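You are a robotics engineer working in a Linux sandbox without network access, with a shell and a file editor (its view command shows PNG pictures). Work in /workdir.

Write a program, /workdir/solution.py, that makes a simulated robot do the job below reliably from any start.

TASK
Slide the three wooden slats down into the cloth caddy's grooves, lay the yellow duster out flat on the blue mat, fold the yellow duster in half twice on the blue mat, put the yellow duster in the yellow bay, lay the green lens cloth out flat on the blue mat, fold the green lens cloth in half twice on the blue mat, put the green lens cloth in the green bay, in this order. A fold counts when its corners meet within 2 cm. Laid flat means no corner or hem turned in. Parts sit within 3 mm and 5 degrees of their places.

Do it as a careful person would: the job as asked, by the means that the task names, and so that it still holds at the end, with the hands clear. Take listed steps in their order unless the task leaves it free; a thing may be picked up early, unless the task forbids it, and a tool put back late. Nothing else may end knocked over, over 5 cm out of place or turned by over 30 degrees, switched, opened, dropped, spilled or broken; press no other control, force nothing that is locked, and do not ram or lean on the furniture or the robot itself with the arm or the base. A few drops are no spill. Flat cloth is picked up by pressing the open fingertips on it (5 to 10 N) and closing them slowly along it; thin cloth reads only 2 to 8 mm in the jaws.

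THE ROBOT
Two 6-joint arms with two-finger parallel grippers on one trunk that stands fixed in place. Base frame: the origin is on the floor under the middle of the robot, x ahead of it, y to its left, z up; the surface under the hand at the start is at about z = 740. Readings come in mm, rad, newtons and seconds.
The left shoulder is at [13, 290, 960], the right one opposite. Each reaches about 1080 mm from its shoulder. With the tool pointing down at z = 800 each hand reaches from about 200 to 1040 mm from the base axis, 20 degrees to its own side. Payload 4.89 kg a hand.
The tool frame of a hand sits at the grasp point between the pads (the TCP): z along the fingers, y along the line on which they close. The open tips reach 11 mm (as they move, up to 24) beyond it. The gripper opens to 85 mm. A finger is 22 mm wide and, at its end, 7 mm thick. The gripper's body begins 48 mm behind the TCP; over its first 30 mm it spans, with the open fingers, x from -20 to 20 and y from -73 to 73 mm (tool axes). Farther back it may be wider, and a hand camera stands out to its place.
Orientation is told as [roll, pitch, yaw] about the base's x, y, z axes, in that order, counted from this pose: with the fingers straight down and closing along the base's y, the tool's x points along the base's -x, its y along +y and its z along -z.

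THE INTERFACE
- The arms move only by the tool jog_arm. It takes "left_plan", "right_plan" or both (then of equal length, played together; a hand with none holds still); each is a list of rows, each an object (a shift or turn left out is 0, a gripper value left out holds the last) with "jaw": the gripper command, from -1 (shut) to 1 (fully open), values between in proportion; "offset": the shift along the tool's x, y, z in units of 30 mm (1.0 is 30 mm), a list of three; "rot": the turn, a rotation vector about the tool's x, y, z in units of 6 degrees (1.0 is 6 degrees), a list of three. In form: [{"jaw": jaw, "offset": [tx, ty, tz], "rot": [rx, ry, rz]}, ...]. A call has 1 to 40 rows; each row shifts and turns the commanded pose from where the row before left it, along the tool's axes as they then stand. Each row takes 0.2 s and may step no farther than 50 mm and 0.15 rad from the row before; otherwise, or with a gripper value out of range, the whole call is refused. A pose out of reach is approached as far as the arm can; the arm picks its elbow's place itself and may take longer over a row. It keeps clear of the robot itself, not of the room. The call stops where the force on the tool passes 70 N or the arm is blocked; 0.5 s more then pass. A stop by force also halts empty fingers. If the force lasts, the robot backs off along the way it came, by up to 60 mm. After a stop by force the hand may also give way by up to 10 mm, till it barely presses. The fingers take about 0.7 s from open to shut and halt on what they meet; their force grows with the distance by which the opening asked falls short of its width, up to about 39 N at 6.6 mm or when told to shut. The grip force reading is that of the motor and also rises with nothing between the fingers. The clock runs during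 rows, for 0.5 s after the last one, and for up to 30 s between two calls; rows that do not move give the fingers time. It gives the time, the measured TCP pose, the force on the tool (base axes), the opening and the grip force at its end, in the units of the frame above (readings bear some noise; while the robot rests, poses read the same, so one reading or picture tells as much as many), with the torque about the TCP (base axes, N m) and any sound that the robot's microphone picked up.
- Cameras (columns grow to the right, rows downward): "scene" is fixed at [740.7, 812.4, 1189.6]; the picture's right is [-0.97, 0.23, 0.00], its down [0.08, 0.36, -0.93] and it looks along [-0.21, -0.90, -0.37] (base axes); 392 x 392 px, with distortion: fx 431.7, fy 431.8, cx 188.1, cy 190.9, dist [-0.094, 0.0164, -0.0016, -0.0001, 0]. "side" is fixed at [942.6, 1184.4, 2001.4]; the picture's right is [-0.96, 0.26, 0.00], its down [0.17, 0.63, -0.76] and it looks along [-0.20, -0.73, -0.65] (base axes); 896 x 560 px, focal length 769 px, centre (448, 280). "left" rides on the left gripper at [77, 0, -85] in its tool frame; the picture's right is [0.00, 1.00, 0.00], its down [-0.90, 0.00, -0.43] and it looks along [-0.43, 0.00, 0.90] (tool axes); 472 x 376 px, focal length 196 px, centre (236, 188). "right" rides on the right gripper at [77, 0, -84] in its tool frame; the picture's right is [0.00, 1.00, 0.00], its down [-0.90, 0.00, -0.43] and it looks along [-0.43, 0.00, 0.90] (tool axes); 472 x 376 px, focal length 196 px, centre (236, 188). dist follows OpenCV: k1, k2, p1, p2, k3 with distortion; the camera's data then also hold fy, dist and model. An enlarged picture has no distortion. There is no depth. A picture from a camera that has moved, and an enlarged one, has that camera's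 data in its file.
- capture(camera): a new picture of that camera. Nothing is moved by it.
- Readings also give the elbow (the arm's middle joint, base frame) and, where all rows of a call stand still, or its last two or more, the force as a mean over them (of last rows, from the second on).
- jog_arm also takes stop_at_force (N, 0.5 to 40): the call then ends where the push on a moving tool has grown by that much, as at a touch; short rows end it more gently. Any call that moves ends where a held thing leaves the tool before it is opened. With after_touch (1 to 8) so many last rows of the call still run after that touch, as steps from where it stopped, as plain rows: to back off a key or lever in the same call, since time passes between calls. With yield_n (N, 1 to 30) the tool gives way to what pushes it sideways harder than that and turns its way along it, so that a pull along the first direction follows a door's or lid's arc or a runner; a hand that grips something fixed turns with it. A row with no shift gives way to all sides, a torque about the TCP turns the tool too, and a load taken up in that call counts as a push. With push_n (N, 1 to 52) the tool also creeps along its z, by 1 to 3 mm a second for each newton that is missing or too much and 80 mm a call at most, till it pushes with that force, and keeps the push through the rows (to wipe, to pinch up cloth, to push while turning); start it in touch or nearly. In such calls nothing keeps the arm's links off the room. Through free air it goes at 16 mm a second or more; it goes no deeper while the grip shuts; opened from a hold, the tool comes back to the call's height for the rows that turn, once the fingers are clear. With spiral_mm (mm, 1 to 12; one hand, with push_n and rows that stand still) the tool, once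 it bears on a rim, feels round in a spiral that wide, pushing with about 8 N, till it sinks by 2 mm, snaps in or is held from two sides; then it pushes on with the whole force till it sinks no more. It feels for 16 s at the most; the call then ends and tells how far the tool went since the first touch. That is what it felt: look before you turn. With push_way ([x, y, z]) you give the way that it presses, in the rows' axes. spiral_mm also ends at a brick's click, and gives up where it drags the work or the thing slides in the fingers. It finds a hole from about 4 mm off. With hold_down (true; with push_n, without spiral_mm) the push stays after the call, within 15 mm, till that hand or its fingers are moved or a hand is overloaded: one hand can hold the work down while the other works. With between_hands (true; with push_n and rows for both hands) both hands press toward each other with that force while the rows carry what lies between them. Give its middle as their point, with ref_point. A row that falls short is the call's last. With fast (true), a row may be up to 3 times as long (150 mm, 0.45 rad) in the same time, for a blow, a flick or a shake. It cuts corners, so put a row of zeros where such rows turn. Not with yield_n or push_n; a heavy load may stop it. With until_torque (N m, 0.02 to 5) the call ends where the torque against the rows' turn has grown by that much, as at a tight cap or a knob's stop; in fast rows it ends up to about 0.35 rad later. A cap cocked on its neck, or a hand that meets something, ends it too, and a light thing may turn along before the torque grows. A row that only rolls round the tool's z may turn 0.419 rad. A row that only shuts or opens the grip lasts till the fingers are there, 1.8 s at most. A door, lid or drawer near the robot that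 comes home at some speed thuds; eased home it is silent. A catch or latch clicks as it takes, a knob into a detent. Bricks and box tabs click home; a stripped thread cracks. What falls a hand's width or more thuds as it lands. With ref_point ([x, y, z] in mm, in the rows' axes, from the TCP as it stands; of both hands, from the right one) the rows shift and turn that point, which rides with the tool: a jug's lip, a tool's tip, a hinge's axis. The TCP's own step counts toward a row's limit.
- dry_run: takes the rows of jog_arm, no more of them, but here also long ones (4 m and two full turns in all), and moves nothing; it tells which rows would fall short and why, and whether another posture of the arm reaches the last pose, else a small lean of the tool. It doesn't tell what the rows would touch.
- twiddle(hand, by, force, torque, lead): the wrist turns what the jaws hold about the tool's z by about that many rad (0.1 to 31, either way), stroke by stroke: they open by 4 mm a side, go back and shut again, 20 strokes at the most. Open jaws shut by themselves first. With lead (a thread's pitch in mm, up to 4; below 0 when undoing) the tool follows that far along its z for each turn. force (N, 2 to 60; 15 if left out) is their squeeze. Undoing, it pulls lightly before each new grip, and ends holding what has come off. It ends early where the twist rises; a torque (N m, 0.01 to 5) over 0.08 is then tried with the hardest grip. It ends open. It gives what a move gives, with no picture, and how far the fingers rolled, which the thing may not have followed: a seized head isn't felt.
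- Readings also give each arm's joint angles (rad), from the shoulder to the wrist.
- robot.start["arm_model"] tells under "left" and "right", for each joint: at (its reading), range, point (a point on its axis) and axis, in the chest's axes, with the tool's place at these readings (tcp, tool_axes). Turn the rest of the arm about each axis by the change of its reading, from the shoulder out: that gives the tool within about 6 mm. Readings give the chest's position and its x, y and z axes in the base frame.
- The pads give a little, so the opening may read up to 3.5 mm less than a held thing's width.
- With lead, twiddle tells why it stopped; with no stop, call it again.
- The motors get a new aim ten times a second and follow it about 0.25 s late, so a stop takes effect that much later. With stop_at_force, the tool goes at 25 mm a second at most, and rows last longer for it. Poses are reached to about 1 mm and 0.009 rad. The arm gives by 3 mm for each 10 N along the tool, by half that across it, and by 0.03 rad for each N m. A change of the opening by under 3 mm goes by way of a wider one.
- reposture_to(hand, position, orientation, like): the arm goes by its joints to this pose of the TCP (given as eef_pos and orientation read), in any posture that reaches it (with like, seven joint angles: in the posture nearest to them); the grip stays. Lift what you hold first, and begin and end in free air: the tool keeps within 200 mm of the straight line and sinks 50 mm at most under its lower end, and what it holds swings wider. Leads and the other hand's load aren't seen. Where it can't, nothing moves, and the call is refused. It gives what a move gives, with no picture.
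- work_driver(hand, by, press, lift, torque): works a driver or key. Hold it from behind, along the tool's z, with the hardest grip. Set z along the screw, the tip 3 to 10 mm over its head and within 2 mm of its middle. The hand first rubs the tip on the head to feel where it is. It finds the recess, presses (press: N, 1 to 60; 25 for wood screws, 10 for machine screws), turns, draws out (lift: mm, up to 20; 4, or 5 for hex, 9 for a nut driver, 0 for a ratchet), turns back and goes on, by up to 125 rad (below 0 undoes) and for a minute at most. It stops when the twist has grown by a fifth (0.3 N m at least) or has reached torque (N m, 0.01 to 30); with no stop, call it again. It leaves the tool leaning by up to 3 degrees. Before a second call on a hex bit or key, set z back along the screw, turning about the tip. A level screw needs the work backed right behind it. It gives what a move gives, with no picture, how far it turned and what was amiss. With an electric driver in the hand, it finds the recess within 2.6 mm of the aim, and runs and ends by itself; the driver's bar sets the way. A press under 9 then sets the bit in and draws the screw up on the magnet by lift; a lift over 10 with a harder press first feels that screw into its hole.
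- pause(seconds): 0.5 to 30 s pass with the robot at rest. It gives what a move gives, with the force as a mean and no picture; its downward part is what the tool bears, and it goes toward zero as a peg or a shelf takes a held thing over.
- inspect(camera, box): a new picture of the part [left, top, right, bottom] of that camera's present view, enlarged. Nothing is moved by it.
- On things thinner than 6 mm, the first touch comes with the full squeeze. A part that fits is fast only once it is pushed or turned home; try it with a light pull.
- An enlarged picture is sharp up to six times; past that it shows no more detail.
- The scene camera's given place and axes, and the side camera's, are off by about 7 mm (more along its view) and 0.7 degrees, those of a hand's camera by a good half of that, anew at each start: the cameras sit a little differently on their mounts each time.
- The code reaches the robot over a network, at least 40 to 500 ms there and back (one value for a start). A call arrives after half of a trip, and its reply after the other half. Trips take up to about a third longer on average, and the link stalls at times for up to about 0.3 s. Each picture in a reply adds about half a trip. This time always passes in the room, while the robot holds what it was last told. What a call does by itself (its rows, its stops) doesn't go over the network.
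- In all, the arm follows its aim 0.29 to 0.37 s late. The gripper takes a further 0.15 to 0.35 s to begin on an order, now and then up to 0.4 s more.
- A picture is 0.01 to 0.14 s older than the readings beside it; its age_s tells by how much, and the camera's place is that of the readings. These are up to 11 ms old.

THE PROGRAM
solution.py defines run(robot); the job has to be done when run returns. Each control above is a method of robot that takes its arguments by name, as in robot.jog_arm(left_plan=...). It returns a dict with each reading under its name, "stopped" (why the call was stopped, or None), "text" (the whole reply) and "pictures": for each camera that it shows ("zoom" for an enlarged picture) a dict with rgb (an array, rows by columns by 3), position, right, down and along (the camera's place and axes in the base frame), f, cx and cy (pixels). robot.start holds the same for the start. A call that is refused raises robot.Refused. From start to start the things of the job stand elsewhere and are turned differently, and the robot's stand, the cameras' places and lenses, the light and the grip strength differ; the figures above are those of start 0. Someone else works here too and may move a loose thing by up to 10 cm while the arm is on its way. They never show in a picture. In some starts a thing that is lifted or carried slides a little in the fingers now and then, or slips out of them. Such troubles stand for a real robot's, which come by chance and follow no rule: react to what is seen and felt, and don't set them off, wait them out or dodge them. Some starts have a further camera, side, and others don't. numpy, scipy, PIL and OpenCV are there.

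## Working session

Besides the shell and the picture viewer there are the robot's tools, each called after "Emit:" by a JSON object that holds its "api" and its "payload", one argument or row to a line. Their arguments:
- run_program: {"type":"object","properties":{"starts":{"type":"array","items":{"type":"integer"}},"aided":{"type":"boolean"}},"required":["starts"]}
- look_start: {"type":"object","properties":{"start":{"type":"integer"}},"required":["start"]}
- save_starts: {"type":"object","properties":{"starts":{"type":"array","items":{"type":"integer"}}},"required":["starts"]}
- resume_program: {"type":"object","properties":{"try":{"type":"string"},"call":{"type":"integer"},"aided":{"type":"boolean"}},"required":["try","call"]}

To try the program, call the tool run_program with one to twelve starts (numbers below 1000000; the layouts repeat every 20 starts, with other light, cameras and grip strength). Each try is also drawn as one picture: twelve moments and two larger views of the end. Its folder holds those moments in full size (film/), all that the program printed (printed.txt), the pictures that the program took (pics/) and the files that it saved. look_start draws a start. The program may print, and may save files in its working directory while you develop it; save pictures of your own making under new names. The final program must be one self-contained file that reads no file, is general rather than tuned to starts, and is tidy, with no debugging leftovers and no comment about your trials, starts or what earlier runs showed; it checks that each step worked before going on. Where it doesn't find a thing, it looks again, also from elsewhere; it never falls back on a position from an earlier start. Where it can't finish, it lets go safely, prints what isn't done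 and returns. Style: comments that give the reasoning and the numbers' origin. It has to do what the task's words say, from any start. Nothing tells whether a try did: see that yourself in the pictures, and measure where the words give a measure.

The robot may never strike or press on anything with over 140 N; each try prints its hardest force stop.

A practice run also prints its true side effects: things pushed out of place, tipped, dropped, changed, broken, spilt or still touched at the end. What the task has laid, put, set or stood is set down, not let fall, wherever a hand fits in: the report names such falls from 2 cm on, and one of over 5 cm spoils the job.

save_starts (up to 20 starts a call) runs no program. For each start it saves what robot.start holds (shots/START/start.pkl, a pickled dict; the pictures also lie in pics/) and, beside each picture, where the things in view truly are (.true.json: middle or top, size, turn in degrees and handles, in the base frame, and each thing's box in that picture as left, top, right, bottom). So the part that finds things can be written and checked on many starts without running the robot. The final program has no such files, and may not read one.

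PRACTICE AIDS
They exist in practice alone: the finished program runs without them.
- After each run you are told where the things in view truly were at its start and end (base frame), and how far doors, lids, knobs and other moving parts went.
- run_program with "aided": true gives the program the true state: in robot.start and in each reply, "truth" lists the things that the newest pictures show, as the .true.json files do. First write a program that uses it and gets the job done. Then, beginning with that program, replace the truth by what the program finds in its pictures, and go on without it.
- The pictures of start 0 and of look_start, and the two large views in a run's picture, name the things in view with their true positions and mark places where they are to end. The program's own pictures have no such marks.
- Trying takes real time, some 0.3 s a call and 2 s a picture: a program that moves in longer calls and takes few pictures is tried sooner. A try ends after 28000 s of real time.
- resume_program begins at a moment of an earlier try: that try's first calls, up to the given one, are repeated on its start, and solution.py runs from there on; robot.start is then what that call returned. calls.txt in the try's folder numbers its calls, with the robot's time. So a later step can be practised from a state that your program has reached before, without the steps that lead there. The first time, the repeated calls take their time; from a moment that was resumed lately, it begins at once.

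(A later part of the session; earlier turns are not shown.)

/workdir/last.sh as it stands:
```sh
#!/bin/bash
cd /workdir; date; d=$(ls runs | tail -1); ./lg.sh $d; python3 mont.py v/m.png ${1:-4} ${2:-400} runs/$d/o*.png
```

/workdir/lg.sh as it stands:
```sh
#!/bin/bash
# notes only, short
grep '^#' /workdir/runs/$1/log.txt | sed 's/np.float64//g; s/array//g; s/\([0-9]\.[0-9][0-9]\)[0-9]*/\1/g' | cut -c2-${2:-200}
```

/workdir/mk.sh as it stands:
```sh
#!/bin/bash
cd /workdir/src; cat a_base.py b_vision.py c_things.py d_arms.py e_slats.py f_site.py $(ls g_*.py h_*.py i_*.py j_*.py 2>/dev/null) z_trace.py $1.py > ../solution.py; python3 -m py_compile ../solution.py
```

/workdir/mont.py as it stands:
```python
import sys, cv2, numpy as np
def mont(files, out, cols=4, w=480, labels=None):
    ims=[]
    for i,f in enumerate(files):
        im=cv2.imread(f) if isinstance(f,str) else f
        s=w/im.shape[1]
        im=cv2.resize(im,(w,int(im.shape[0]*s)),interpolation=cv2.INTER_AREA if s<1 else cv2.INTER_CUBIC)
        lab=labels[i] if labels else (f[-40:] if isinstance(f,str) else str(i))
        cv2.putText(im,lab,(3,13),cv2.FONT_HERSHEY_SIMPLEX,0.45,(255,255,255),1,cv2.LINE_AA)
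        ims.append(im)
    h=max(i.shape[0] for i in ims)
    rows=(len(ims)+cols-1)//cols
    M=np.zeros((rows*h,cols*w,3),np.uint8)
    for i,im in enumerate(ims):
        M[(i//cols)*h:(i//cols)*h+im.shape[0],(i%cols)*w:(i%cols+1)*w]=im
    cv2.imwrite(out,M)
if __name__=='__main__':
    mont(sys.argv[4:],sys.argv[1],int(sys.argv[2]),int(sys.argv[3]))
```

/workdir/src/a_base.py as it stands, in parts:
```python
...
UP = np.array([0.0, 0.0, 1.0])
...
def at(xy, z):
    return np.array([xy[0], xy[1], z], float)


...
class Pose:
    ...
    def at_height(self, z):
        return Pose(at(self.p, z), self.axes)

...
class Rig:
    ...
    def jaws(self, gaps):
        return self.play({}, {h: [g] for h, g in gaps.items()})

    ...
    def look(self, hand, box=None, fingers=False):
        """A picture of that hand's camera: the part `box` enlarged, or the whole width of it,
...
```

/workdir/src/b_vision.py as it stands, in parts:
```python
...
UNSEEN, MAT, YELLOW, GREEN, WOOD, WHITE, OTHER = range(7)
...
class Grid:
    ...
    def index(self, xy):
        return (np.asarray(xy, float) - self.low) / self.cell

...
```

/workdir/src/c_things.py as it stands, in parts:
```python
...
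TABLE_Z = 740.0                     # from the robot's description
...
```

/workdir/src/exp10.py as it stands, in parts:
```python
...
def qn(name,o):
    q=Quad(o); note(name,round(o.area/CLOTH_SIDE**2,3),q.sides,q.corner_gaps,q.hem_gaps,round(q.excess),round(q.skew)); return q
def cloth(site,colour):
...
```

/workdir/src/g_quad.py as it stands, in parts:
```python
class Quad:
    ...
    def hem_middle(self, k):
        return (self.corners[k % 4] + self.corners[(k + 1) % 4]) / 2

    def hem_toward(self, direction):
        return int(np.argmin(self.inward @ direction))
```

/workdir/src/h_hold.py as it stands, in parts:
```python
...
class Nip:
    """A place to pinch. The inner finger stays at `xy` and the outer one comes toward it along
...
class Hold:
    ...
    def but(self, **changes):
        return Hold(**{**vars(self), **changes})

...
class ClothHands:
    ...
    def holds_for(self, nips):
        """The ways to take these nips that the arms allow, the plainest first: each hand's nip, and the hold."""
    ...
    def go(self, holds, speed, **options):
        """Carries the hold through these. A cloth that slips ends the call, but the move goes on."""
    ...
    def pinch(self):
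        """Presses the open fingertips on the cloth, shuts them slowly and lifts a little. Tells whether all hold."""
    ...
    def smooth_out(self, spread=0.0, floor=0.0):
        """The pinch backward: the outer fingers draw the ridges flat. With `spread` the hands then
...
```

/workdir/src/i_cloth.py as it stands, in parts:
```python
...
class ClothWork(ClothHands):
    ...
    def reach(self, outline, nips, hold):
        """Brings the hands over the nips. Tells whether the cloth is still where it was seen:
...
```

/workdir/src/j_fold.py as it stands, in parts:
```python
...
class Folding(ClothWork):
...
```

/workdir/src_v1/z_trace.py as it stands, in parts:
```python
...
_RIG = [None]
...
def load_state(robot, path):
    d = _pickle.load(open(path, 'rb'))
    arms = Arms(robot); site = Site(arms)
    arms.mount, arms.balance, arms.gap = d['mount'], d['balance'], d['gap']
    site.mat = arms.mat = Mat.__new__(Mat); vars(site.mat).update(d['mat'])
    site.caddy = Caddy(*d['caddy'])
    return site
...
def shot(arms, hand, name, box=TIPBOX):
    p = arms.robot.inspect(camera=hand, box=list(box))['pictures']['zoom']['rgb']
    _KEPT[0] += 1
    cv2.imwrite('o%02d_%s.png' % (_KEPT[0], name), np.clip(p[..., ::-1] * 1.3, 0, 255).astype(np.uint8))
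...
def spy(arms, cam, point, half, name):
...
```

```bash
cd /workdir; cat src/i_cloth.py src/j_fold.py src/z_trace.py src/exp10.py
```

```text
# ---------------------------------------------------------------- laying a cloth out

CLOTH_SIDE = 273.0                  # both cloths, as measured on them
SIDE_INSET = HALF_FINGER + 2        # a finger's middle from a hem that it runs along
SHARP = 6.5                         # blur leaves a flat corner up to 5 mm short of where its hems meet
STYLE = ['X']


def slope(hold, end, ahead, drop, pitch=0.0):
    """Holds that lay down `drop` mm of hanging cloth behind the hands, which come to rest at `end`.
    The hem is already moving when it meets the mat, so that it trails; the way is longer than the
    cloth, so that the mat draws it out."""
    def above(back, height):
        return hold.but(middle=at(end - back * ahead, TABLE_Z + height))
    last = above(0, 6).but(pitch=pitch * float(np.sign(ahead @ way(hold.angle))))
    return [above(drop + 60, drop + 30), above(drop + 45, drop + 5), above(drop - 10, drop - 32), last]


class ClothWork(ClothHands):
    def __init__(self, site, colour):
        super().__init__(site)
        self.colour = colour
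        self.misses = []
        self.near = self.spot = self.free = None
        self.ahead = None           # the way in which the cloth was last laid down

    def choose_spot(self, views):
        """The place on the mat with room for the cloth, as near the robot's middle as may be."""
        grid, site = WHOLE_TABLE, self.site
        points = grid.points(TABLE_Z)
        on_mat = site.mat.room(points)
        foreign = opened(~np.isin(grid.classes(views, TABLE_Z), (MAT, UNSEEN, self.colour)), 7) & (on_mat > 15)
        self.free = np.minimum.reduce([on_mat + 25, site.caddy.distance(points) - 15,
                                       ndimage.distance_transform_edt(~foreign) * grid.cell])
        score = np.minimum(self.free, 215) - 0.25 * np.linalg.norm(points[..., :2] - (570, 60), axis=-1)
        self.spot = grid.xy(np.unravel_index(np.argmax(score), grid.shape))
        note("spot", self.spot, grid.value(self.free, self.spot))

    def search(self):
        """Finds the cloth roughly, anywhere on the mat."""
        grid, site = WHOLE_TABLE, self.site
        points = grid.points(TABLE_Z)
        for height in (1120.0, 1200.0):
            views = site.survey(height)
            mask = (grid.classes(views, TABLE_Z + 8) == self.colour) & (site.mat.room(points) > -40)
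            parts = grid.blobs(opened(mask & (site.caddy.distance(points) > 0), 5), 3000)
            if parts:
                self.near = grid.box(parts[0])[0]
                self.choose_spot(views)
                return
        raise Trouble("it isn't in sight")

    def look(self):
        arms, site = self.arms, self.site
        for height in (420, 420, 500, 420, 500):
            if self.near is None:
                self.search()
            for hand in sorted(HANDS, key=lambda h: norm(self.near - ARM_FOOT[h][:2])):
                pose = arms.view_pose(hand, at(self.near, TABLE_Z), height)
                if pose is not None:
                    break
            else:
                raise Trouble("it lies out of reach")
            arms.travel({hand: pose}, still=1, aside=True)
            outline = find_outline(arms.look(hand, MIDDLE_BOX), self.colour, self.near, site.mat, site.caddy)
            self.near = None if outline is None else outline.middle
            if outline is not None and outline.whole:
                keep(outline)
                return outline
        raise Trouble("it isn't in sight")

    def reach(self, outline, nips, hold):
        """Brings the hands over the nips. Tells whether the cloth is still where it was seen:
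        if it has been moved, the mat shows through inside its outline."""
        keep(outline, [p for n in nips.values() for p in n.fingertips()])
        self.hover(nips, hold)
        points = outline.grid.points(CLOTH_Z)[::3, ::3]
        inside = outline.depth[::3, ::3] > 7
        bare = np.zeros(inside.shape, bool)
        for hand in nips:
            view = self.arms.look(hand, fingers=True)
            rgb, seen = view.sample(view.project(points))
            bare |= inside & seen & (colour_classes(rgb) == MAT) & (rgb.max(axis=-1) > 55)
        note("bare", opened(bare, 2).sum() * 9)
        return opened(bare, 2).sum() * (3 * outline.grid.cell) ** 2 < 400

    def corner_nips(self, tip, along, inward):
        """At a corner, for holding the hem that leaves it `along`: closing square to that hem, and along it."""
        deep = PINCH_GAP + HEM_STRIP
        nips = [Nip(tip + SIDE_INSET * along + deep * inward, inward), Nip(tip + deep * along + SIDE_INSET * inward, along, inward)]
        return nips if STYLE[0] == 'X' else nips[::-1]

    def hem_nip(self, outline, index):
        middle, along, _ = outline.line(index, 1, -12, 12)
        return Nip(middle + (PINCH_GAP + HEM_STRIP) * left_of(along), left_of(along))

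    def risk(self, outline, nip):
        """A fingertip that lands on a fold creases it for good, or keeps the other tip off the cloth."""
        inner, outer = nip.fingertips()
        off_cloth = outline.grid.value(outline.depth, inner) < 6
        rough = max(outline.unevenness(inner, 13), outline.unevenness((inner + outer) / 2, 13))
        return 16 * min(rough, 8) + 200 * off_cloth + 70 * sum(norm(nip.xy - miss) < 15 for miss in self.misses)

    def choices(self, outline, most_hands):
        """Where to take the cloth next, the most promising first, with the length that will hang.
        Under a held stretch of hem the cloth hangs flat, so a corner and the farthest bit of hem
        that can be followed from it bring out the whole edge below that corner."""
        found, side = [], CLOTH_SIDE

        def offer(score, nips, drop):
            if len(nips) <= most_hands and (len(nips) == 1 or norm(nips[0].xy - nips[1].xy) > 55):
                found.append((score - sum(self.risk(outline, nip) for nip in nips), nips, drop))

        def nips_at(corner, sense):
            return enumerate(self.corner_nips(corner.tip, corner.edges[sense], corner.edges[-sense]))

        for corner in outline.corners:
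            for sense in (1, -1):
                run = outline.smooth_run(corner, sense, side + 20)
                for style, first in nips_at(corner, sense):
                    for second in outline.corners:
                        # Two corners less than a side apart along the rim may be the ends of one hem.
                        length = STEP * ((second.index - corner.index) % len(outline.rim))
                        if sense == 1 and 0.55 * side < length < side + 15:
                            score = 400 if length > 0.85 * side and run > length - 20 else 310
                            for other_style, nip in nips_at(second, -1):
                                offer(score - 70 * (corner.doubt + second.doubt) - 25 * (style + other_style), [first, nip], side - 25)
                    for length in np.arange(min(run, side) - 16, 75, -15):
                        nip = self.hem_nip(outline, corner.index + sense * int(length / STEP))
                        offer(40 + min(length, 140) + 0.1 * length - 70 * corner.doubt, [first, nip], math.hypot(side, side - length) - 30)
                    offer(-10 - 70 * corner.doubt, [first], 1.41 * side - 35)
        # Hung up by any other point, the cloth ends in a corner.
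        for index in range(0, len(outline.rim), 12):
            nip = self.hem_nip(outline, index)
            offer(-150 + 0.3 * norm(nip.xy - outline.middle), [nip], 1.2 * side)
        found.sort(key=lambda choice: -choice[0])
        note("scores", [round(f[0]) for f in found[:3]])
        return [(nips, drop) for _, nips, drop in found[:40]]

    def has_room(self, hold, half_width):
        """The hem below this hold finds free mat."""
        ends = hold.middle[:2] + np.outer((-1, 0, 1), left_of(way(hold.angle)) * half_width)
        return (self.site.caddy.distance(ends).min() > 10 and WHOLE_TABLE.value(self.free, ends).min() > -50
                and WHOLE_TABLE.value(self.free, hold.middle[:2]) > -30)

    def lay_path(self, nips, hold, drop, face_down):
        """Up till the cloth hangs free, round to the work place and down. Returns the holds and the way."""
        two = len(nips) == 2
        square = self.squared(hold, nips).but(lean=hold.lean if two else dict.fromkeys(nips, 0.0))
        forward = np.sign(sum(nip.inward for nip in nips.values()) @ way(hold.angle)) * (1 if face_down else -1)
        angles = (0.0, 0.35, -0.35, 0.7, -0.7) if two else hold.angle + np.radians([0, 45, -45, 90, -90, 135, -135, 180])
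        for lean in (0.0, 0.15, 0.3):
            for angle in angles:
                ahead = forward * way(angle)
                down = slope(square.but(angle=angle, pitch=-lean * math.cos(angle)), self.spot + ahead * (drop / 2 - 10), ahead, drop)
                up = hold.but(middle=at(hold.middle[:2] + 0.3 * (down[0].middle - hold.middle)[:2] * two, down[0].middle[2]))
                if self.has_room(down[1], CLOTH_SIDE / 2 if two else 60) and self.possible(between([hold, up] + down, 2)):
                    return [up] + down, ahead
        return None

    def hang_and_lay(self, outline, choices, face_down=False):
        """Lays the cloth down anew by the first of these grips that the arms allow. Tells whether that went as meant."""
        plans = ((nips, hold, self.lay_path(nips, hold, drop, face_down)) for wanted, drop in choices
                 for nips, hold in itertools.islice(self.holds_for(wanted), 5))
        plan = next((plan for plan in plans if plan[2] is not None), None)
        if plan is None:
            note("NO PLAN")
            return False
        nips, hold, (path, ahead) = plan
        note("lay", face_down, hold.angle, hold.twist, hold.lean, path[2].angle, path[2].pitch)
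        if not self.reach(outline, nips, hold):
            return False
        if not self.pinch():
            self.misses += [nip.xy for h, nip in nips.items() if self.arms.opening(h) <= HELD]
            self.smooth_out()
            return False
        self.misses = []
        self.go(path[:2], speed=200)
        if len(nips) == 2 and self.holding() and not face_down:
            self.stretch(CLOTH_SIDE + 10)
            path = [step.but(span=self.hold.span) for step in path]
        self.go(path[2:], speed=130)
        self.near, self.ahead, held = self.spot, ahead, self.holding()
        if face_down or not held:
            self.let_go()
        else:
            self.smooth_out(spread=10 * (len(nips) == 2))
        return held

    def turn_over(self, outline, quad):
        """Cloth keeps a crease, and a hem that is creased downward goes under again whenever it is laid
        the same way up. Laid face down it opens. The worst hem goes last, to be taken next."""
        faults = quad.hem_gaps + quad.corner_gaps + np.roll(quad.corner_gaps, -1)
        faults += [3 * max(outline.unevenness(quad.hem_middle(k) + 25 * quad.inward[k], 25), 1) for k in range(4)]
        choices = []
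        for k in (np.argsort(-faults) + 2) % 4:
            nips = [Nip(tip + 35 * along + 60 * quad.inward[k], quad.inward[k]) for tip, along in quad.ends(k)]
            choices.append((nips, CLOTH_SIDE - 60))
        return self.hang_and_lay(outline, choices, face_down=True)

    def lay_by_last_hem(self, outline, quad):
        """Takes the hem that trailed. A corner that stands up is met from inside, which tips it outward."""
        k = quad.hem_toward(-self.ahead)
        gaps = quad.corner_gaps[[k, (k + 1) % 4]]
        if abs(quad.sides[k] - CLOTH_SIDE) > 15 or gaps.max() > 45:
            return self.hang_and_lay(outline, self.choices(outline, 2))
        ends = [self.corner_nips(tip, along, quad.inward[k]) for tip, along in quad.ends(k)]
        for nips, gap, (_, along) in zip(ends, gaps, quad.ends(k)):
            for nip in nips:
                nip.swoop = unit(along + quad.inward[k]) * HOVER * (gap > SHARP)
        return self.hang_and_lay(outline, [(list(pair), CLOTH_SIDE - 25) for pair in zip(*ends)])

    def draw_taut(self, outline, quad, k):
        """A fingertip on each corner of hem k draws a wrinkle or a dent out of it."""
        nips = [Nip(tip + 22 * along + 14 * quad.inward[k], quad.inward[k], gap=0.0) for tip, along in quad.ends(k)]
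        nips, hold = next(self.holds_for(nips), (None, None))
        if hold is not None and self.reach(outline, nips, hold):
            self.press(SMOOTH_N)
            self.draw_apart(max(CLOTH_SIDE - quad.sides[k], 0) + 12)
            self.withdraw()

    def lay_flat(self):
        last, pulls, stalls, best = None, 0, 0, 0.0
        for _ in range(ROUNDS):
            outline = self.look()
            quad = Quad(outline)
            share = outline.area / CLOTH_SIDE ** 2
            slack = np.maximum(CLOTH_SIDE - 2 - quad.sides, quad.hem_gaps)
            note("outline", last, round(share, 3), quad.sides, quad.corner_gaps, quad.hem_gaps, round(quad.excess), round(quad.skew))
            spread = share > 0.72 and quad.skew < 14 and quad.excess < 15
            corners_out = spread and share > 0.9 and quad.corner_gaps.max() < SHARP and quad.sides.min() > CLOTH_SIDE - 24
            if corners_out and slack.max() < 5.5 and self.site.mat.room(quad.corners).min() > 0:
                return outline
            stalls, best = (0, share) if share > best + 0.03 else (stalls + 1, best)
            if corners_out and slack.max() >= 5.5 and pulls < 4:
                self.draw_taut(outline, quad, int(np.argmax(slack)))
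                pulls += 1
                continue
            pulls = 0
            if last == "face down":
                last = "face up" if self.lay_by_last_hem(outline, quad) else None
            elif spread and (share > 0.85 or stalls):
                last = "face down" if self.turn_over(outline, quad) else None
            else:
                # A fold that both hands keep taking along comes undone when it hangs from one point.
                most_hands = 1 if stalls > 1 else 2
                last = "face up" if self.hang_and_lay(outline, self.choices(outline, most_hands)) else None
                if most_hands == 1:
                    stalls, best = 0, 0.0
        raise Trouble("it couldn't be laid flat")
ROUNDS=12


# ---------------------------------------------------------------- folding and putting away

FOLD_GAP = 38.0                     # in the middle of a cloth a pinch needs more to gather than at its hem
CREASE_PITCH = 0.5                  # tips the held crease forward, so that it lies down when let go


class Folding(ClothWork):
    def crease_nips(self, quad, k):
        """The two ends of the line that halves hems k and k + 2."""
        a, b = quad.hem_middle(k), quad.hem_middle(k + 2)
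        along = unit(b - a)
        shift = left_of(along) * FOLD_GAP / 2
        return [Nip(end + shift, shift, gap=FOLD_GAP) for end in (a + SIDE_INSET * along, b - SIDE_INSET * along)]

    def fold_plans(self, quad, hems, angles):
        for k in hems:
            half = (quad.sides[k] + quad.sides[k + 2]) / 4
            drop = half - FOLD_GAP / 2
            for nips, hold in itertools.islice(self.holds_for(self.crease_nips(quad, k)), 5):
                for angle, forward in itertools.product(angles, (-1, 1)):
                    ahead = forward * way(angle)
                    down = slope(hold.but(angle=angle), self.spot + ahead * (half / 2 - 8), ahead, drop, CREASE_PITCH)
                    path = [hold.at_height(drop + 30)] + down
                    if self.has_room(down[1], hold.span / 2 + SIDE_INSET) and self.possible(between([hold] + path, 2)):
                        yield nips, hold, path, ahead

    def fold(self, outline, quad, hems, angles):
        """Pinches the cloth along the line of the fold and lifts it: the halves hang down face to face with
        their corners together, and are laid down as one. No hem is gripped, so none gets turned in."""
        plan = next(self.fold_plans(quad, hems, angles), None)
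        if plan is None:
            raise Trouble("the hands can't reach the line of the fold")
        nips, hold, path, ahead = plan
        note("fold", hold.angle, hold.twist, hold.lean, path[-1].angle, ahead)
        if not self.reach(outline, nips, hold):
            return
        if not self.pinch():
            return self.smooth_out()
        self.go(path[:2], speed=110)
        spy(self.arms, 'scene', path[1].middle - UP * 70, 160, 'hang')
        self.go(path[2:4], speed=100)
        shot(self.arms, 'left', 'dl', (116, 90, 356, 260)); shot(self.arms, 'right', 'dr', (116, 90, 356, 260))
        self.go(path[4:], speed=100)
        self.near, self.ahead = self.spot, ahead
        self.arms.jaws({h: 14.0 for h in nips})
        self.go([self.hold.at_height(20), self.hold.at_height(60).but(pitch=0.0)], speed=70)

    def stow_plans(self, quad):
        """By the middle of the last crease, and over the bay toward one of the caddy's long walls,
        which are lower than the slats."""
        caddy = self.site.caddy
        bay = caddy.bay(self.colour)
        k = quad.hem_toward(self.ahead * VAR.get('edge', 1))
        inset = FOLD_GAP + HEM_STRIP
        nip = Nip(quad.hem_middle(k) + inset * quad.inward[k], quad.inward[k], gap=FOLD_GAP)
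        length = (quad.sides[k - 1] + quad.sides[k - 3]) / 2
        drop = length - inset
        for nips, hold in itertools.islice(self.holds_for([nip]), 12):
            for ahead, whole_turns, lean in itertools.product((caddy.across, -caddy.across), (0, 1, -1), (0.0, 0.1, -0.1)):
                angle = hold.angle + wrap(heading(-ahead) - hold.angle) + 2 * math.pi * whole_turns
                turned = hold.but(angle=angle, lean=dict.fromkeys(nips, lean))
                path = [hold.at_height(drop + 80)] + [turned.but(middle=at(bay + ahead * forth, FLOOR_Z + height)) for forth, height in (
                    (-45, drop + 75), (-50, drop + 20), (-length / 2, drop + 8), (-length / 2 + 35, drop - 20), (length / 2 - inset + 3, 8))]
                if self.possible(between([hold] + path, 3), bay=bay):
                    yield nips, hold, path

    def stow(self, outline, quad):
        plan = next(self.stow_plans(quad), None)
        if plan is None:
            raise Trouble("no hand reaches both it and its bay")
        nips, hold, path = plan
        note("stow", hold.angle, hold.twist, hold.lean, path[-1].angle, path[-1].lean)
        if not self.reach(outline, nips, hold):
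            return False
        if not self.pinch():
            self.smooth_out()
            return False
        idle = other(next(iter(nips)))
        self.arms.travel({idle: max(self.arms.rest_poses(idle), key=lambda pose: Posture(idle, pose).gap_to(Posture(other(idle), path[-1].pose(other(idle)))))})
        self.go(path[:2], speed=130)
        spy(self.arms, 'scene', path[1].middle - UP * 70, 130, 'carry')
        self.go(path[2:], speed=80)
        self.smooth_out(floor=CADDY_FLOOR)
        return True


np.set_printoptions(precision=1, suppress=True, linewidth=200)
import time as _time, pickle as _pickle
_LOG = open('log.txt', 'w', buffering=1)
_T0 = _time.time()
_RIG = [None]
def trace(rig, plans, options):
    _RIG[0] = rig
    r = rig.reading
    s = '   t=%.1f w=%.0f ' % (r['time_s'], _time.time() - _T0)
    for n in sorted(plans):
        h = n[:-5]
        s += '%s n%d p%s e%s F%s o%.1f | ' % (h[0], len(plans[n]), np.array(r[h + '_eef_pos']), rig.measured(h).p - rig.aim[h].p, rig.force(h), r[h + '_opening'])
    extra = [l[:260] for l in r['text'].split('\n') if not (l.startswith(('left_', 'right_', 'time_s', 'chest', 'stops so')) or 'joints allow' in l)]
    print(s, options or '', ' / '.join(extra), file=_LOG)
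def note(*a):
    print('#t=%.0f' % (_RIG[0].reading['time_s'] if _RIG[0] else 0), *a, file=_LOG)
def truth(r, name):
    return [t for t in r.get('truth', []) if t['name'] == name]
def save_state(site, name):
    a = site.arms
    _pickle.dump(dict(mount=a.mount, balance=a.balance, mat=vars(site.mat), caddy=(site.caddy.middle, site.caddy.angle), gap=a.gap, t=a.reading['time_s']), open(name + '.pkl', 'wb'))
def load_state(robot, path):
    d = _pickle.load(open(path, 'rb'))
    arms = Arms(robot); site = Site(arms)
    arms.mount, arms.balance, arms.gap = d['mount'], d['balance'], d['gap']
    site.mat = arms.mat = Mat.__new__(Mat); vars(site.mat).update(d['mat'])
    site.caddy = Caddy(*d['caddy'])
    return site
_KEPT = [0, None]
def keep(o, extra=()):
    if _KEPT[1] is not o: _KEPT[0] += 1
    _KEPT[1] = o
    G = Grid.around(o.middle, 200, 1.0)
    rgb, _ = o.view.sample(o.view.project(G.points(741.5)))
    im = np.ascontiguousarray(np.clip(rgb * 1.15, 0, 255).astype(np.uint8)[..., ::-1])
    P = lambda xy: tuple(int(round(v)) for v in G.index(xy)[::-1])
    for c in o.corners:
        cv2.circle(im, P(c.tip), 4, (0, 0, 255), 1)
        cv2.putText(im, '%.1f' % c.doubt, tuple(np.array(P(c.tip)) + [-10, -8]), cv2.FONT_HERSHEY_SIMPLEX, 0.5, (255, 255, 255), 1, cv2.LINE_AA)
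    for p in extra: cv2.circle(im, P(p), 6, (255, 0, 255), 2)
    cv2.putText(im, 't=%.0f (%.0f,%.0f)' % (_RIG[0].reading['time_s'], *o.middle), (3, 395), cv2.FONT_HERSHEY_SIMPLEX, 0.5, (255, 255, 255), 1, cv2.LINE_AA)
    cv2.imwrite('o%02d.png' % _KEPT[0], im)
def snap(work):
    pass
TIPBOX = (171, 160, 301, 264)
def shot(arms, hand, name, box=TIPBOX):
    p = arms.robot.inspect(camera=hand, box=list(box))['pictures']['zoom']['rgb']
    _KEPT[0] += 1
    cv2.imwrite('o%02d_%s.png' % (_KEPT[0], name), np.clip(p[..., ::-1] * 1.3, 0, 255).astype(np.uint8))
def guarded(f):
    def run(robot):
        import traceback
        try: f(robot)
        except Exception as e:
            note('EXC', traceback.format_exc()); print('EXC', repr(e)[:150])
    return run
_FIX = {}
def spy(arms, cam, point, half, name):
    if cam not in _FIX: _FIX[cam] = arms.robot.capture(camera=cam)['pictures'][cam]
    c = _FIX[cam]
    d = np.array(point, float) - c['position']
    z = d @ c['along']; u = c['cx'] + c['f'] * (d @ c['right']) / z; v = c['cy'] + c['f'] * (d @ c['down']) / z
    r = c['f'] * half / z
    p = arms.robot.inspect(camera=cam, box=[int(u - r), int(v - r), int(u + r), int(v + r)])['pictures']['zoom']['rgb']
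    _KEPT[0] += 1
    cv2.imwrite('o%02d_%s.png' % (_KEPT[0], name), np.clip(p[..., ::-1] * 1.3, 0, 255).astype(np.uint8))
import os
VAR={}
def qn(name,o):
    q=Quad(o); note(name,round(o.area/CLOTH_SIDE**2,3),q.sides,q.corner_gaps,q.hem_gaps,round(q.excess),round(q.skew)); return q
def cloth(site,colour):
    w=Folding(site,colour); arms=site.arms
    try: o=w.lay_flat(); note('FLAT')
    except Trouble as e:
        note('TROUBLE',e); o=w.look()
    q=Quad(o)
    for _ in range(3):
        if q.sides.min()<200: break
        hems=sorted((0,1),key=lambda k:abs(q.along[k]@w.ahead)*(1 if STYLE[0]=='X' else -1))
        w.fold(o,q,hems,(-0.7,-0.45,0.7,0.0)); o=w.look(); q=qn('fold1',o)
    for _ in range(3):
        if q.sides.max()<200: break
        w.fold(o,q,[int(np.argmax(q.sides[:2]))],(0.0,-0.4,0.4,-0.8,0.8)); o=w.look(); q=qn('fold2',o)
    spy(arms,'scene',at(o.middle,745),110,'packet')
    for _ in range(3):
        if w.stow(o,q): break
        o=w.look(); q=qn('again',o)
    bay=at(site.caddy.bay(colour),FLOOR_Z)
    arms.travel({'right':arms.view_pose('right',bay,300)},still=1,aside=True)
    shot(arms,'right','bay',MIDDLE_BOX)
    spy(arms,'scene',bay,130,'bay')
@guarded
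def run(robot):
    n=int(os.getcwd().split('start')[-1])
    STYLE[0]='XY'[n%2]; VAR['edge']=1 if n%4<2 else -1
    arms=Arms(robot); site=Site(arms)
    site.locate()
    SlatWork(site).run()
    save_state(site,'slats'); note('SLATS DONE',STYLE,VAR)
    for colour in (YELLOW,GREEN): cloth(site,colour)
```

```bash
cd /workdir; python3 - <<'E'
s=open('src/exp10.py').read()
i=s.index('@guarded')
open('src/exp10r.py','w').write(s[:i]+'''@guarded
def run(robot):
    site=load_state(robot,'/workdir/runs/013_start16/slats.pkl')
    _RIG[0]=site.arms
    cloth(site,YELLOW)
''')
E
./mk.sh exp10r
```

```text
(no output)
```

Emit:
{"api": "resume_program", "payload": {
  "try": "013_start16",
  "call": 112
}}

```text
start 16: the program ran to its end; ended at 430 s after 121 calls; force stops 0; side effects: none; picture: runs/021_start16/film.png
truly, at the start (base frame, mm): cloth caddy middle [648.0, -171.0, 760.0], turned -90.0 degrees; caddy slat middle [546.0, 68.0, 763.0], turned -102.0 degrees; caddy slat middle [785.0, -13.0, 763.0], turned 172.0 degrees; caddy slat middle [697.0, 108.0, 763.0], turned 52.0 degrees; yellow duster middle [554.0, 263.0, 754.0]; blue mat top [670.0, 100.0, 740.0], turned 90.0 degrees; yellow bay top [554.0, -172.0, 744.0], turned 0.0 degrees; green lens cloth middle [592.0, -437.0, 756.0]; green bay top [742.0, -171.0, 744.0], turned 0.0 degrees
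truly, at the end (base frame, mm): cloth caddy middle [648.0, -169.0, 760.0], turned -89.0 degrees; caddy slat middle [836.0, -168.0, 767.0], turned 90.0 degrees; caddy slat middle [460.0, -171.0, 767.0], turned 90.0 degrees; caddy slat middle [648.0, -169.0, 767.0], turned -90.0 degrees; yellow duster middle [562.0, -179.0, 758.0]; blue mat top [670.0, 100.0, 740.0], turned 90.0 degrees; yellow bay top [554.0, -170.0, 744.0], turned 1.0 degrees; green lens cloth middle [592.0, -437.0, 756.0]; green bay top [742.0, -168.0, 744.0], turned 1.0 degrees
```

```bash
cd /workdir; ./last.sh 5 320
```

```text
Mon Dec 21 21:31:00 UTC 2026
t=207 spot [592. 157.] 215.5
t=210 outline None 0.98 [271.2 266.7 271.4 277.5] [32.3  2.9  6.5  2.8] [19.4  6.9  2.6 22.5] 3 2
t=210 lay True 1.62 {'left': 2.22e-16, 'right': 2.22e-16} {'left': 0.0, 'right': 0.0} 0.0 -0.0
t=217 bare 0
t=224 pinched [3.8, 4.3] [2.0, 2.3]
t=240 outline face down 0.72 [269.  201.1 275.5 207.1] [27.4  4.   2.3 16.2] [16.9  2.5 12.9 19.1] 11 6
t=240 lay False -0.00 {'left': -2.22e-16, 'right': -2.22e-16} {'left': 0.0, 'right': 0.0} -0.35 -0.0
t=244 bare 0
t=252 pinched [7.6, 1.6] [8.0, 1.6]
t=257 stretched 251 1.2 True
t=273 outline face up 0.95 [247.6 273.8 269.4 271.3] [4.3 1.4 5.5 5.7] [1.7 2.2 1.9 4.3] 5 3
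t=273 lay True -0.38 {'right': 0.0, 'left': 0.0} {'right': 0.0, 'left': 0.0} 0.0 -0.0
t=278 bare 0
t=286 pinched [2.0, 2.0] [2.0, 2.0]
t=299 outline face down 0.83 [226.5 271.5 226.6 273.8] [8.5 2.4 6.  1.4] [2.6 1.1 2.5 5.4] 3 1
t=299 lay False 0.00 {'right': -4.44e-16, 'left': -4.44e-16} {'right': 0.0, 'left': 0.0} 0.0 -0.0
t=303 bare 0
t=311 pinched [2.7, 3.0] [2.7, 3.0]
t=316 stretched 257 1.1 True
t=332 outline face up 1.00 [270.3 276.4 272.9 271. ] [4.1 1.5 3.4 2.4] [1.8 1.6 1.3 4.1] 2 2
t=332 FLAT
t=332 fold 1.54 {'right': 0.0, 'left': 0.0} {'right': 0.0, 'left': 0.0} -0.7 [-0.8  0.6]
t=338 bare 0
t=346 pinched [2.5, 2.1] [2.5, 2.1]
t=364 fold1 0.51 [137.5 276.  137.5 277.3] [1.  2.4 1.3 1. ] [1.3 1.2 1.8 1.2] 1 1
t=364 fold 0.88 {'right': -4.44e-16, 'left': -4.44e-16} {'right': 0.17, 'left': 0.17} 0.0 [-1. -0.]
t=369 bare 0
t=377 pinched [6.5, 4.9] [5.8, 4.9]
t=396 fold2 0.26 [139.9 138.3 139.9 139.7] [1.6 1.4 0.9 1.5] [1.  1.2 1.  1.2] 1 1
t=396 stow -0.01 {'left': -2.22e-16} {'left': 0.0} -1.56 {'left': 0.0}
t=400 bare 0
t=408 pinched [2.8] [2.5]
```

View /workdir/v/m.png

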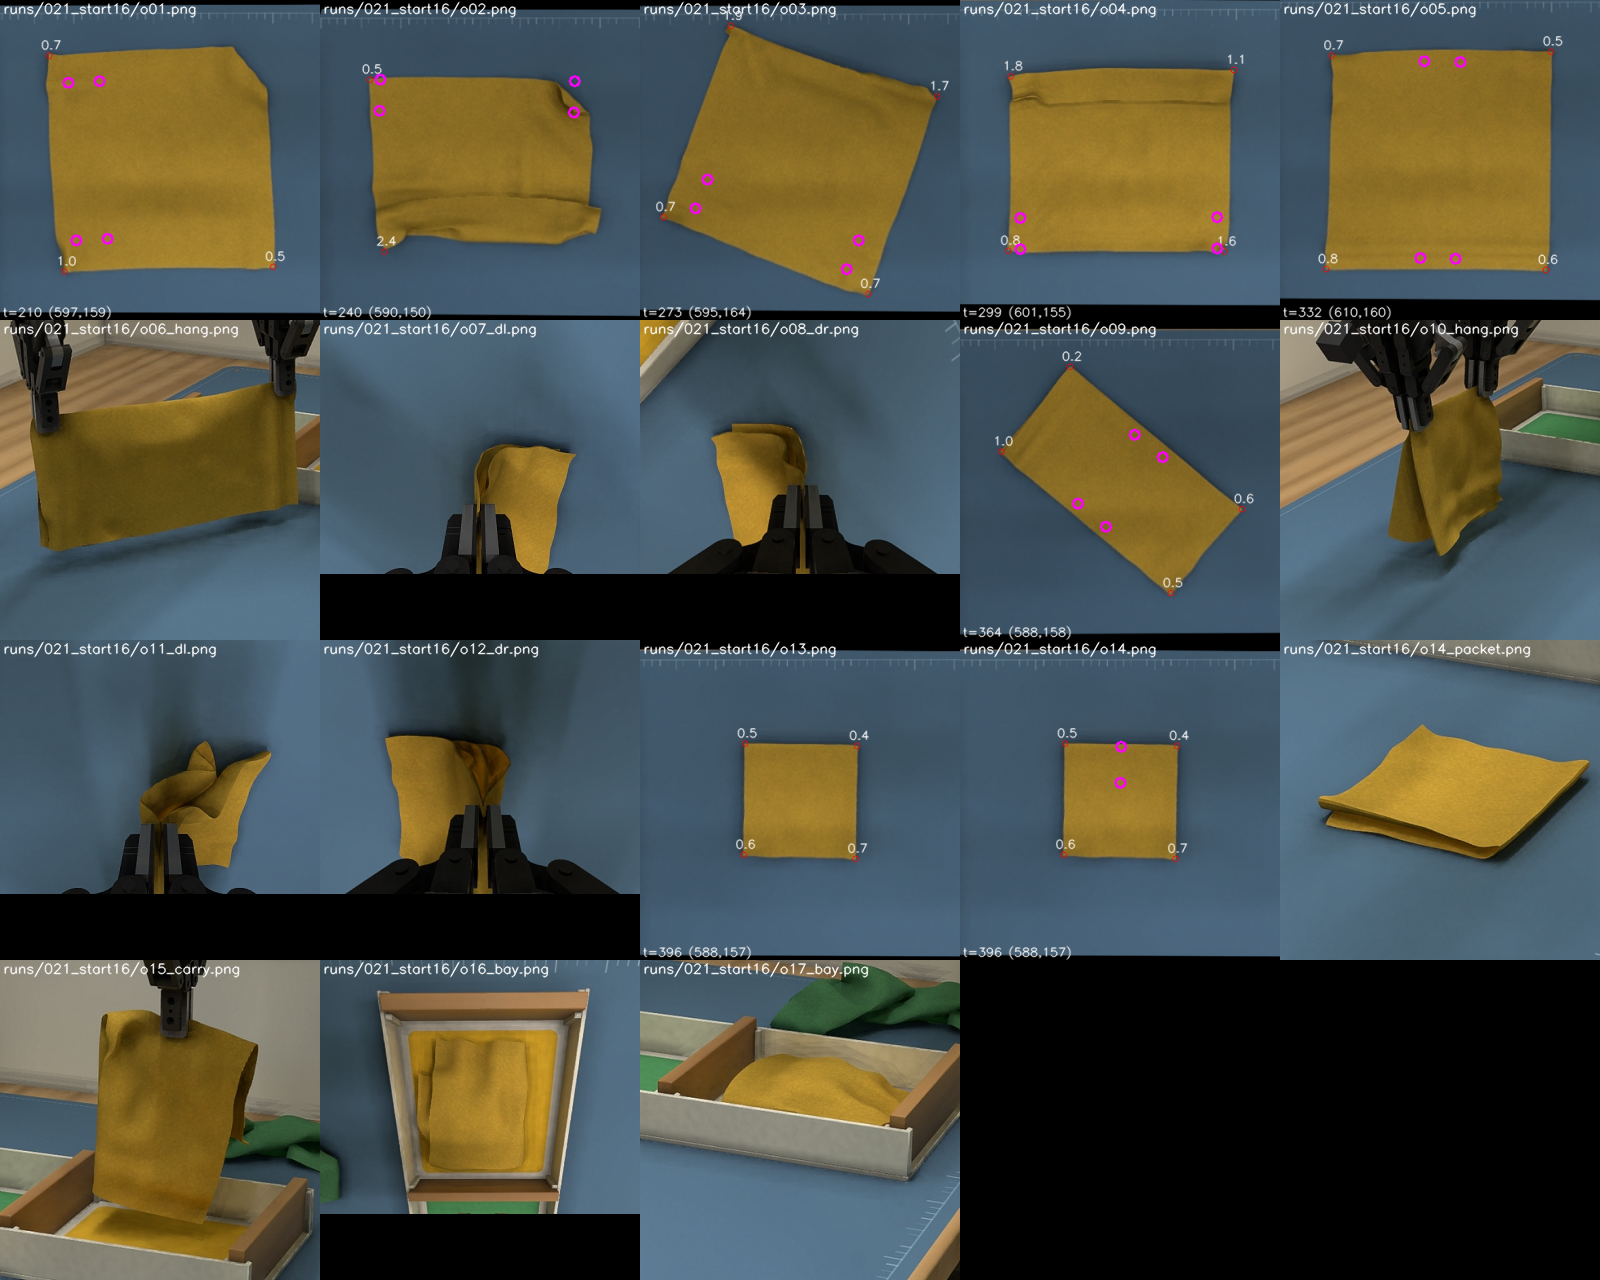

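```bash
cd /workdir; python3 mont.py v/m.png 2 700 runs/021_start16/o14_packet.png runs/021_start16/o15_carry.png runs/021_start16/o16_bay.png runs/021_start16/o17_bay.png; tail -22 runs/021_start16/log.txt | cut -c1-220; ls runs/021_start16/film
```

```text
   t=383.0 w=603 l n7 p[641.2 215.1 849.7] e[ 1.  -1.7 -3.1] F[ 0.9 -0.5  0.7] o4.5 | r n7 p[639.4  95.9 848.4] e[-0.8 -1.3 -4.4] F[1.5 0.8 0.2] o4.5 |   
   t=385.7 w=625 l n9 p[519.4 216.4 769.5] e[-0.1 -0.4 -2.2] F[ 0.8 -0.7 -0.5] o4.5 | r n9 p[518.4  96.7 769.3] e[-1.1 -0.5 -2.4] F[0.8 0.8 1.8] o4.5 |   
   t=387.0 w=631 l n1 p[519.4 216.4 769.5] e[-0.1 -0.4 -2.2] F[-0.  -0.1  0.1] o14.4 | r n1 p[518.1  96.5 768.3] e[-1.4 -0.7 -3.4] F[ 0.7 -0.2  2.6] o13.5 |   
   t=388.9 w=636 l n6 p[530.2 216.7 823.2] e[-0.6 -0.1 -2.3] F[ 0.  -0.4  0.1] o14.4 | r n6 p[530.5  95.9 822.6] e[-0.3 -1.3 -2.9] F[0.2 0.4 0. ] o13.5 |   
   t=392.4 w=639 r n14 p[ 430.6 -311.  1079.1] e[ 0.6 -1.  -0.9] F[-0.8  0.2  0.1] o13.5 |   
   t=396.1 w=643 l n15 p[ 625.7  155.7 1072.4] e[ 0.8 -1.3 -2.6] F[-0.2  0.  -0.2] o14.4 |   
#t=396 fold2 0.265 [139.9 138.3 139.9 139.7] [1.6 1.4 0.9 1.5] [1.  1.2 1.  1.2] 1 1
#t=396 stow -0.019722097950380046 {'left': -2.220446049250313e-16} {'left': 0.0} -1.5606911157853713 {'left': 0.0}
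   t=400.4 w=648 l n15 p[543.6 156.5 796.8] e[-0.1 -0.7 -2.2] F[-1.1  0.5  0.6] o38.7 |   
#t=400 bare 0
   t=401.8 w=651 l n3 p[543.6 156.5 766.5] e[-0.1 -0.7 -1.5] F[-0.5  0.9  1.2] o38.7 |   
   t=403.1 w=655 l n3 p[544.1 156.3 765.6] e[ 0.4 -0.9 -2.4] F[-0.7  0.4  4.2] o39.1 |  {'push_n': 7.0} 
   t=406.5 w=668 l n14 p[561.5 156.1 767.3] e[-1.6  0.3  1.7] F[-1.9 -0.4  7.3] o2.8 |  {'push_n': 7.0} 
   t=407.8 w=674 l n3 p[562.9 157.1 785.8] e[ 0.2  0.3 -3.2] F[0.1 0.7 0.6] o2.5 |   
#t=408 pinched [2.8] [2.5]
   t=409.5 w=680 r n5 p[ 331.4 -341.5 1199.5] e[ 1.4 -1.5 -0.5] F[ 0.4 -0.1  0.2] o13.5 |   
   t=414.6 w=699 l n22 p[ 557.1 -214.9  936. ] e[ 2.7 -0.5 -2.9] F[ 0.  -0.3 -0.7] o2.5 |   
   t=418.4 w=715 l n15 p[ 554.4 -140.   774.7] e[ 0.7  0.5 -1.3] F[-0.2 -0.8  3.8] o2.5 |   
   t=419.7 w=719 l n3 p[ 554.4 -140.   774.7] e[ 0.7  0.5 -1.3] F[-0.1 -0.7  4. ] o2.5 |  {'push_n': 4.0} 
   t=422.4 w=727 l n10 p[ 554.  -119.7  770.2] e[-0.1  0.3 -4.5] F[ 0.3 -0.5  3.4] o40.0 |  {'push_n': 4.0} 
   t=424.1 w=730 l n5 p[ 554.1 -120.1  838.3] e[ 0.1 -0.4 -1.9] F[ 0.6 -0.1 -0.1] o39.5 |   
   t=430.0 w=734 l n26 p[ 431.7  478.8 1084. ] e[ 1.7 -1.2  4. ] F[ 0.2 -0.7  0.8] o39.5 | r n26 p[ 598.7 -170.4  955.9] e[-0.8 -1.  -3.1] F[-0.5  0.5  0. ] o13.5 |   
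00_202s.png
01_217s.png
02_244s.png
03_258s.png
04_273s.png
05_288s.png
06_321s.png
07_338s.png
08_351s.png
09_370s.png
10_415s.png
11_430s.png
```

View /workdir/v/m.png

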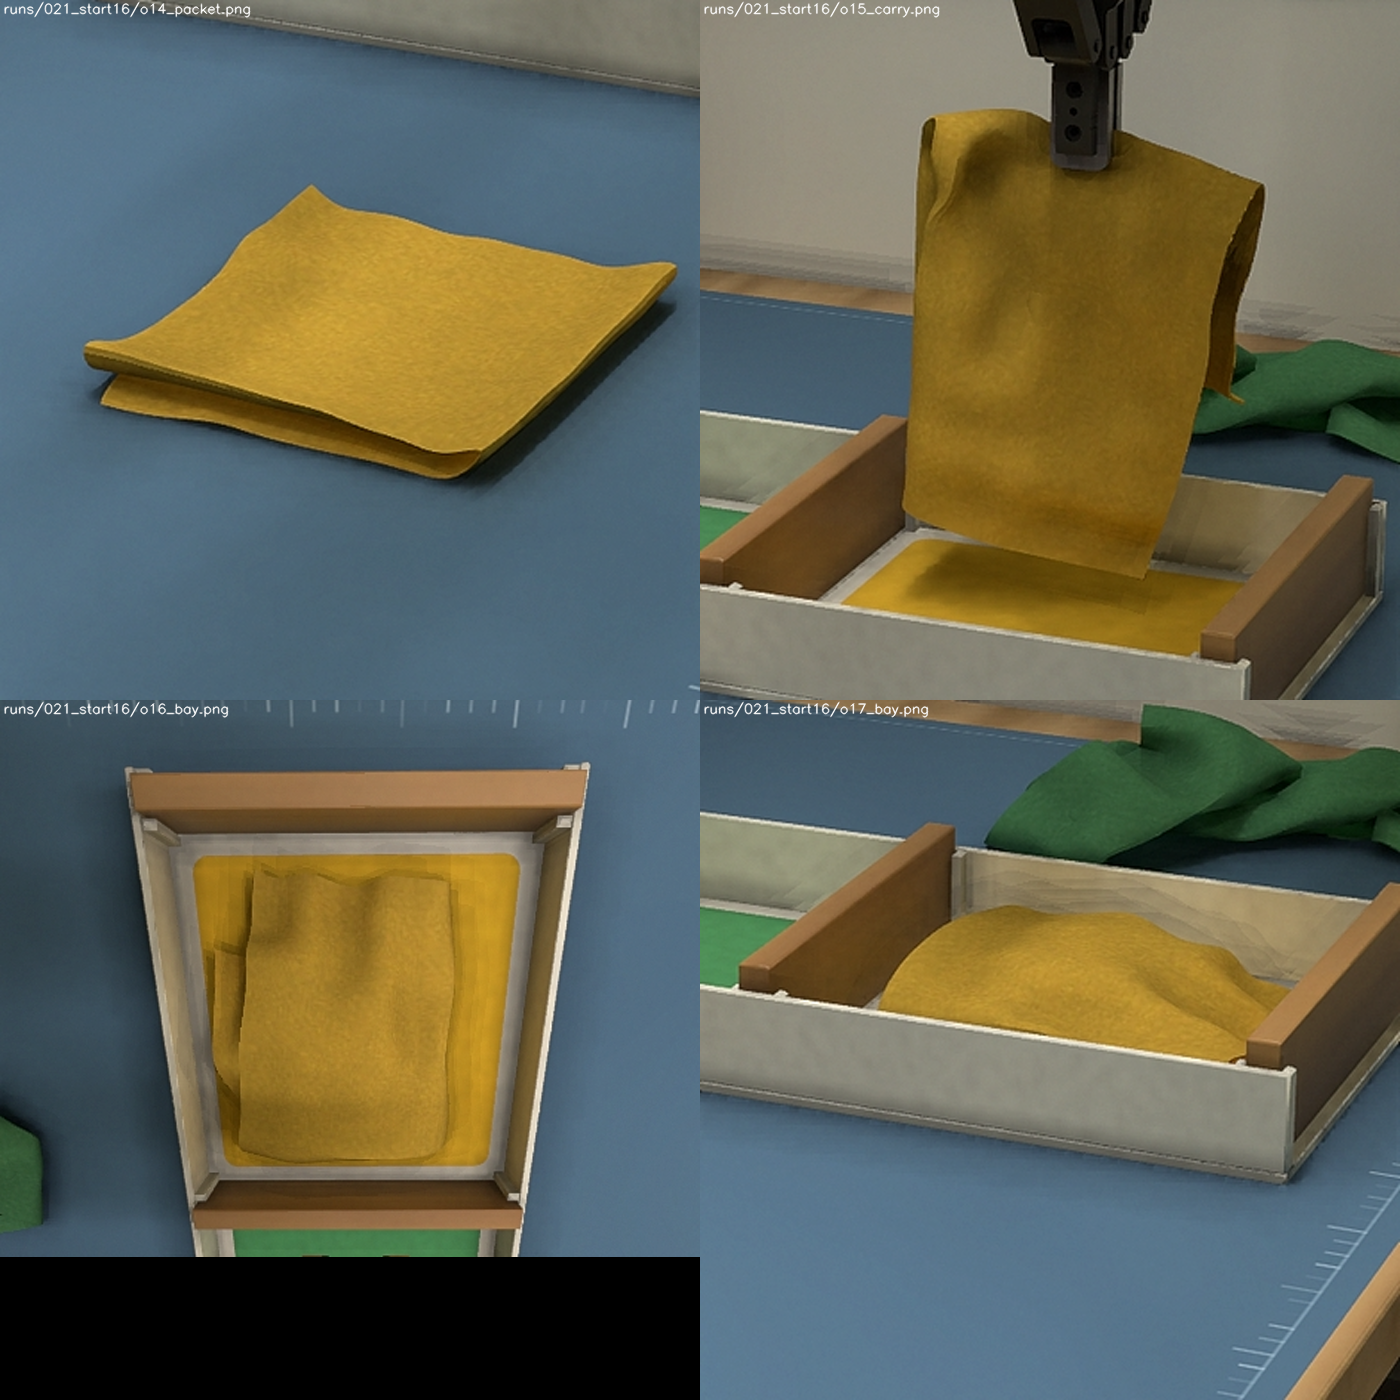

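```bash
cd /workdir; tail -32 runs/021_start16/calls.txt | cut -c1-150; python3 - <<'E'
s=open('src/exp10.py').read()
i=s.index('def cloth(')
open('src/exp11.py','w').write(s[:i]+'''
def trial(w, kind, inset, gap, pitch):
    arms=w.arms
    o=w.look(); q=qn('before',o)
    k=q.hem_toward(w.ahead)
    length=(q.sides[k-1]+q.sides[k-3])/2
    if kind=='X':
        nip=Nip(q.hem_middle(k)+inset*q.inward[k],q.inward[k],gap=gap)
    else:
        nip=Nip(q.hem_middle(k)+inset*q.inward[k]+gap/2*q.along[k],q.along[k],q.inward[k],gap=gap)
    nips,hold=next(w.holds_for([nip]))
    hold=hold.but(pitch=pitch); h=next(iter(nips))
    w.reach(o,nips,hold)
    ok=w.pinch()
    shot(arms,h,kind+'grip',(150,150,322,290))
    drop=length-inset
    ahead=w.ahead
    w.go([hold.at_height(drop+60).but(pitch=0)],speed=100)
    spy(arms,'scene',w.hold.middle-UP*70,110,kind+'carry')
    path=[hold.but(pitch=0,middle=at(w.spot+ahead*f,TABLE_Z+z)) for f,z in ((-50,drop+20),(-length/2,drop+8),(-length/2+35,drop-20),(length/2-inset+3,8))]
    if kind=='X':
        path[-1]=path[-1].but(pitch=-0.25)
        w.go(path,speed=80)
        arms.jaws({h:18.})
        w.go([w.hold.but(middle=w.hold.middle+at(ahead*6,8)),w.hold.but(middle=w.hold.middle+at(ahead*12,25)),w.hold.but(middle=w.hold.middle+at(ahead*12,70))],speed=60)
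    else:
        w.go(path,speed=80)
        w.smooth_out()
    spy(arms,'scene',at(w.spot,745),110,kind+'packet')
@guarded
def run(robot):
    site=load_state(robot,'/workdir/runs/013_start16/slats.pkl')
    _RIG[0]=site.arms
    w=Folding(site,YELLOW); w.near=w.spot=np.array([592.,157.]); w.ahead=np.array([-1.,0])
    for t in TRIALS: trial(w,*t)
    qn('after',w.look())
TRIALS=[('X',22,32,-0.13),('Y',11,38,0)]
''')
E
./mk.sh exp11
```

```text
202 370.9 s jog_arm
203 372.1 s jog_arm
204 375.6 s jog_arm
205 376.9 s jog_arm
206 380.8 s jog_arm
207 380.9 s inspect
208 383.0 s jog_arm
209 383.1 s inspect
210 383.2 s inspect
211 385.7 s jog_arm
212 387.0 s jog_arm
213 388.9 s jog_arm
214 392.4 s jog_arm
215 396.1 s jog_arm
216 396.1 s inspect
217 396.6 s inspect
218 400.4 s jog_arm
219 400.4 s capture
220 401.8 s jog_arm
221 403.1 s jog_arm
222 406.5 s jog_arm
223 407.8 s jog_arm
224 409.5 s jog_arm
225 414.6 s jog_arm
226 414.7 s inspect
227 418.4 s jog_arm
228 419.7 s jog_arm
229 422.4 s jog_arm
230 424.1 s jog_arm
231 430.0 s jog_arm
232 430.1 s inspect
233 430.2 s inspect
```

Emit:
{"api": "resume_program", "payload": {
  "try": "021_start16",
  "call": 215
}}

```text
start 16: the program ran to its end; ended at 463 s after 34 calls; force stops 0; side effects: none; picture: runs/022_start16/film.png
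truly, at the start (base frame, mm): cloth caddy middle [648.0, -171.0, 760.0], turned -90.0 degrees; caddy slat middle [546.0, 68.0, 763.0], turned -102.0 degrees; caddy slat middle [785.0, -13.0, 763.0], turned 172.0 degrees; caddy slat middle [697.0, 108.0, 763.0], turned 52.0 degrees; yellow duster middle [554.0, 263.0, 754.0]; blue mat top [670.0, 100.0, 740.0], turned 90.0 degrees; yellow bay top [554.0, -172.0, 744.0], turned 0.0 degrees; green lens cloth middle [592.0, -437.0, 756.0]; green bay top [742.0, -171.0, 744.0], turned 0.0 degrees
truly, at the end (base frame, mm): cloth caddy middle [648.0, -169.0, 760.0], turned -89.0 degrees; caddy slat middle [836.0, -168.0, 767.0], turned 90.0 degrees; caddy slat middle [460.0, -171.0, 767.0], turned 90.0 degrees; caddy slat middle [648.0, -169.0, 767.0], turned -90.0 degrees; yellow duster middle [588.0, 167.0, 756.0]; blue mat top [670.0, 100.0, 740.0], turned 90.0 degrees; yellow bay top [554.0, -170.0, 744.0], turned 1.0 degrees; green lens cloth middle [592.0, -437.0, 756.0]; green bay top [742.0, -168.0, 744.0], turned 1.0 degrees
```

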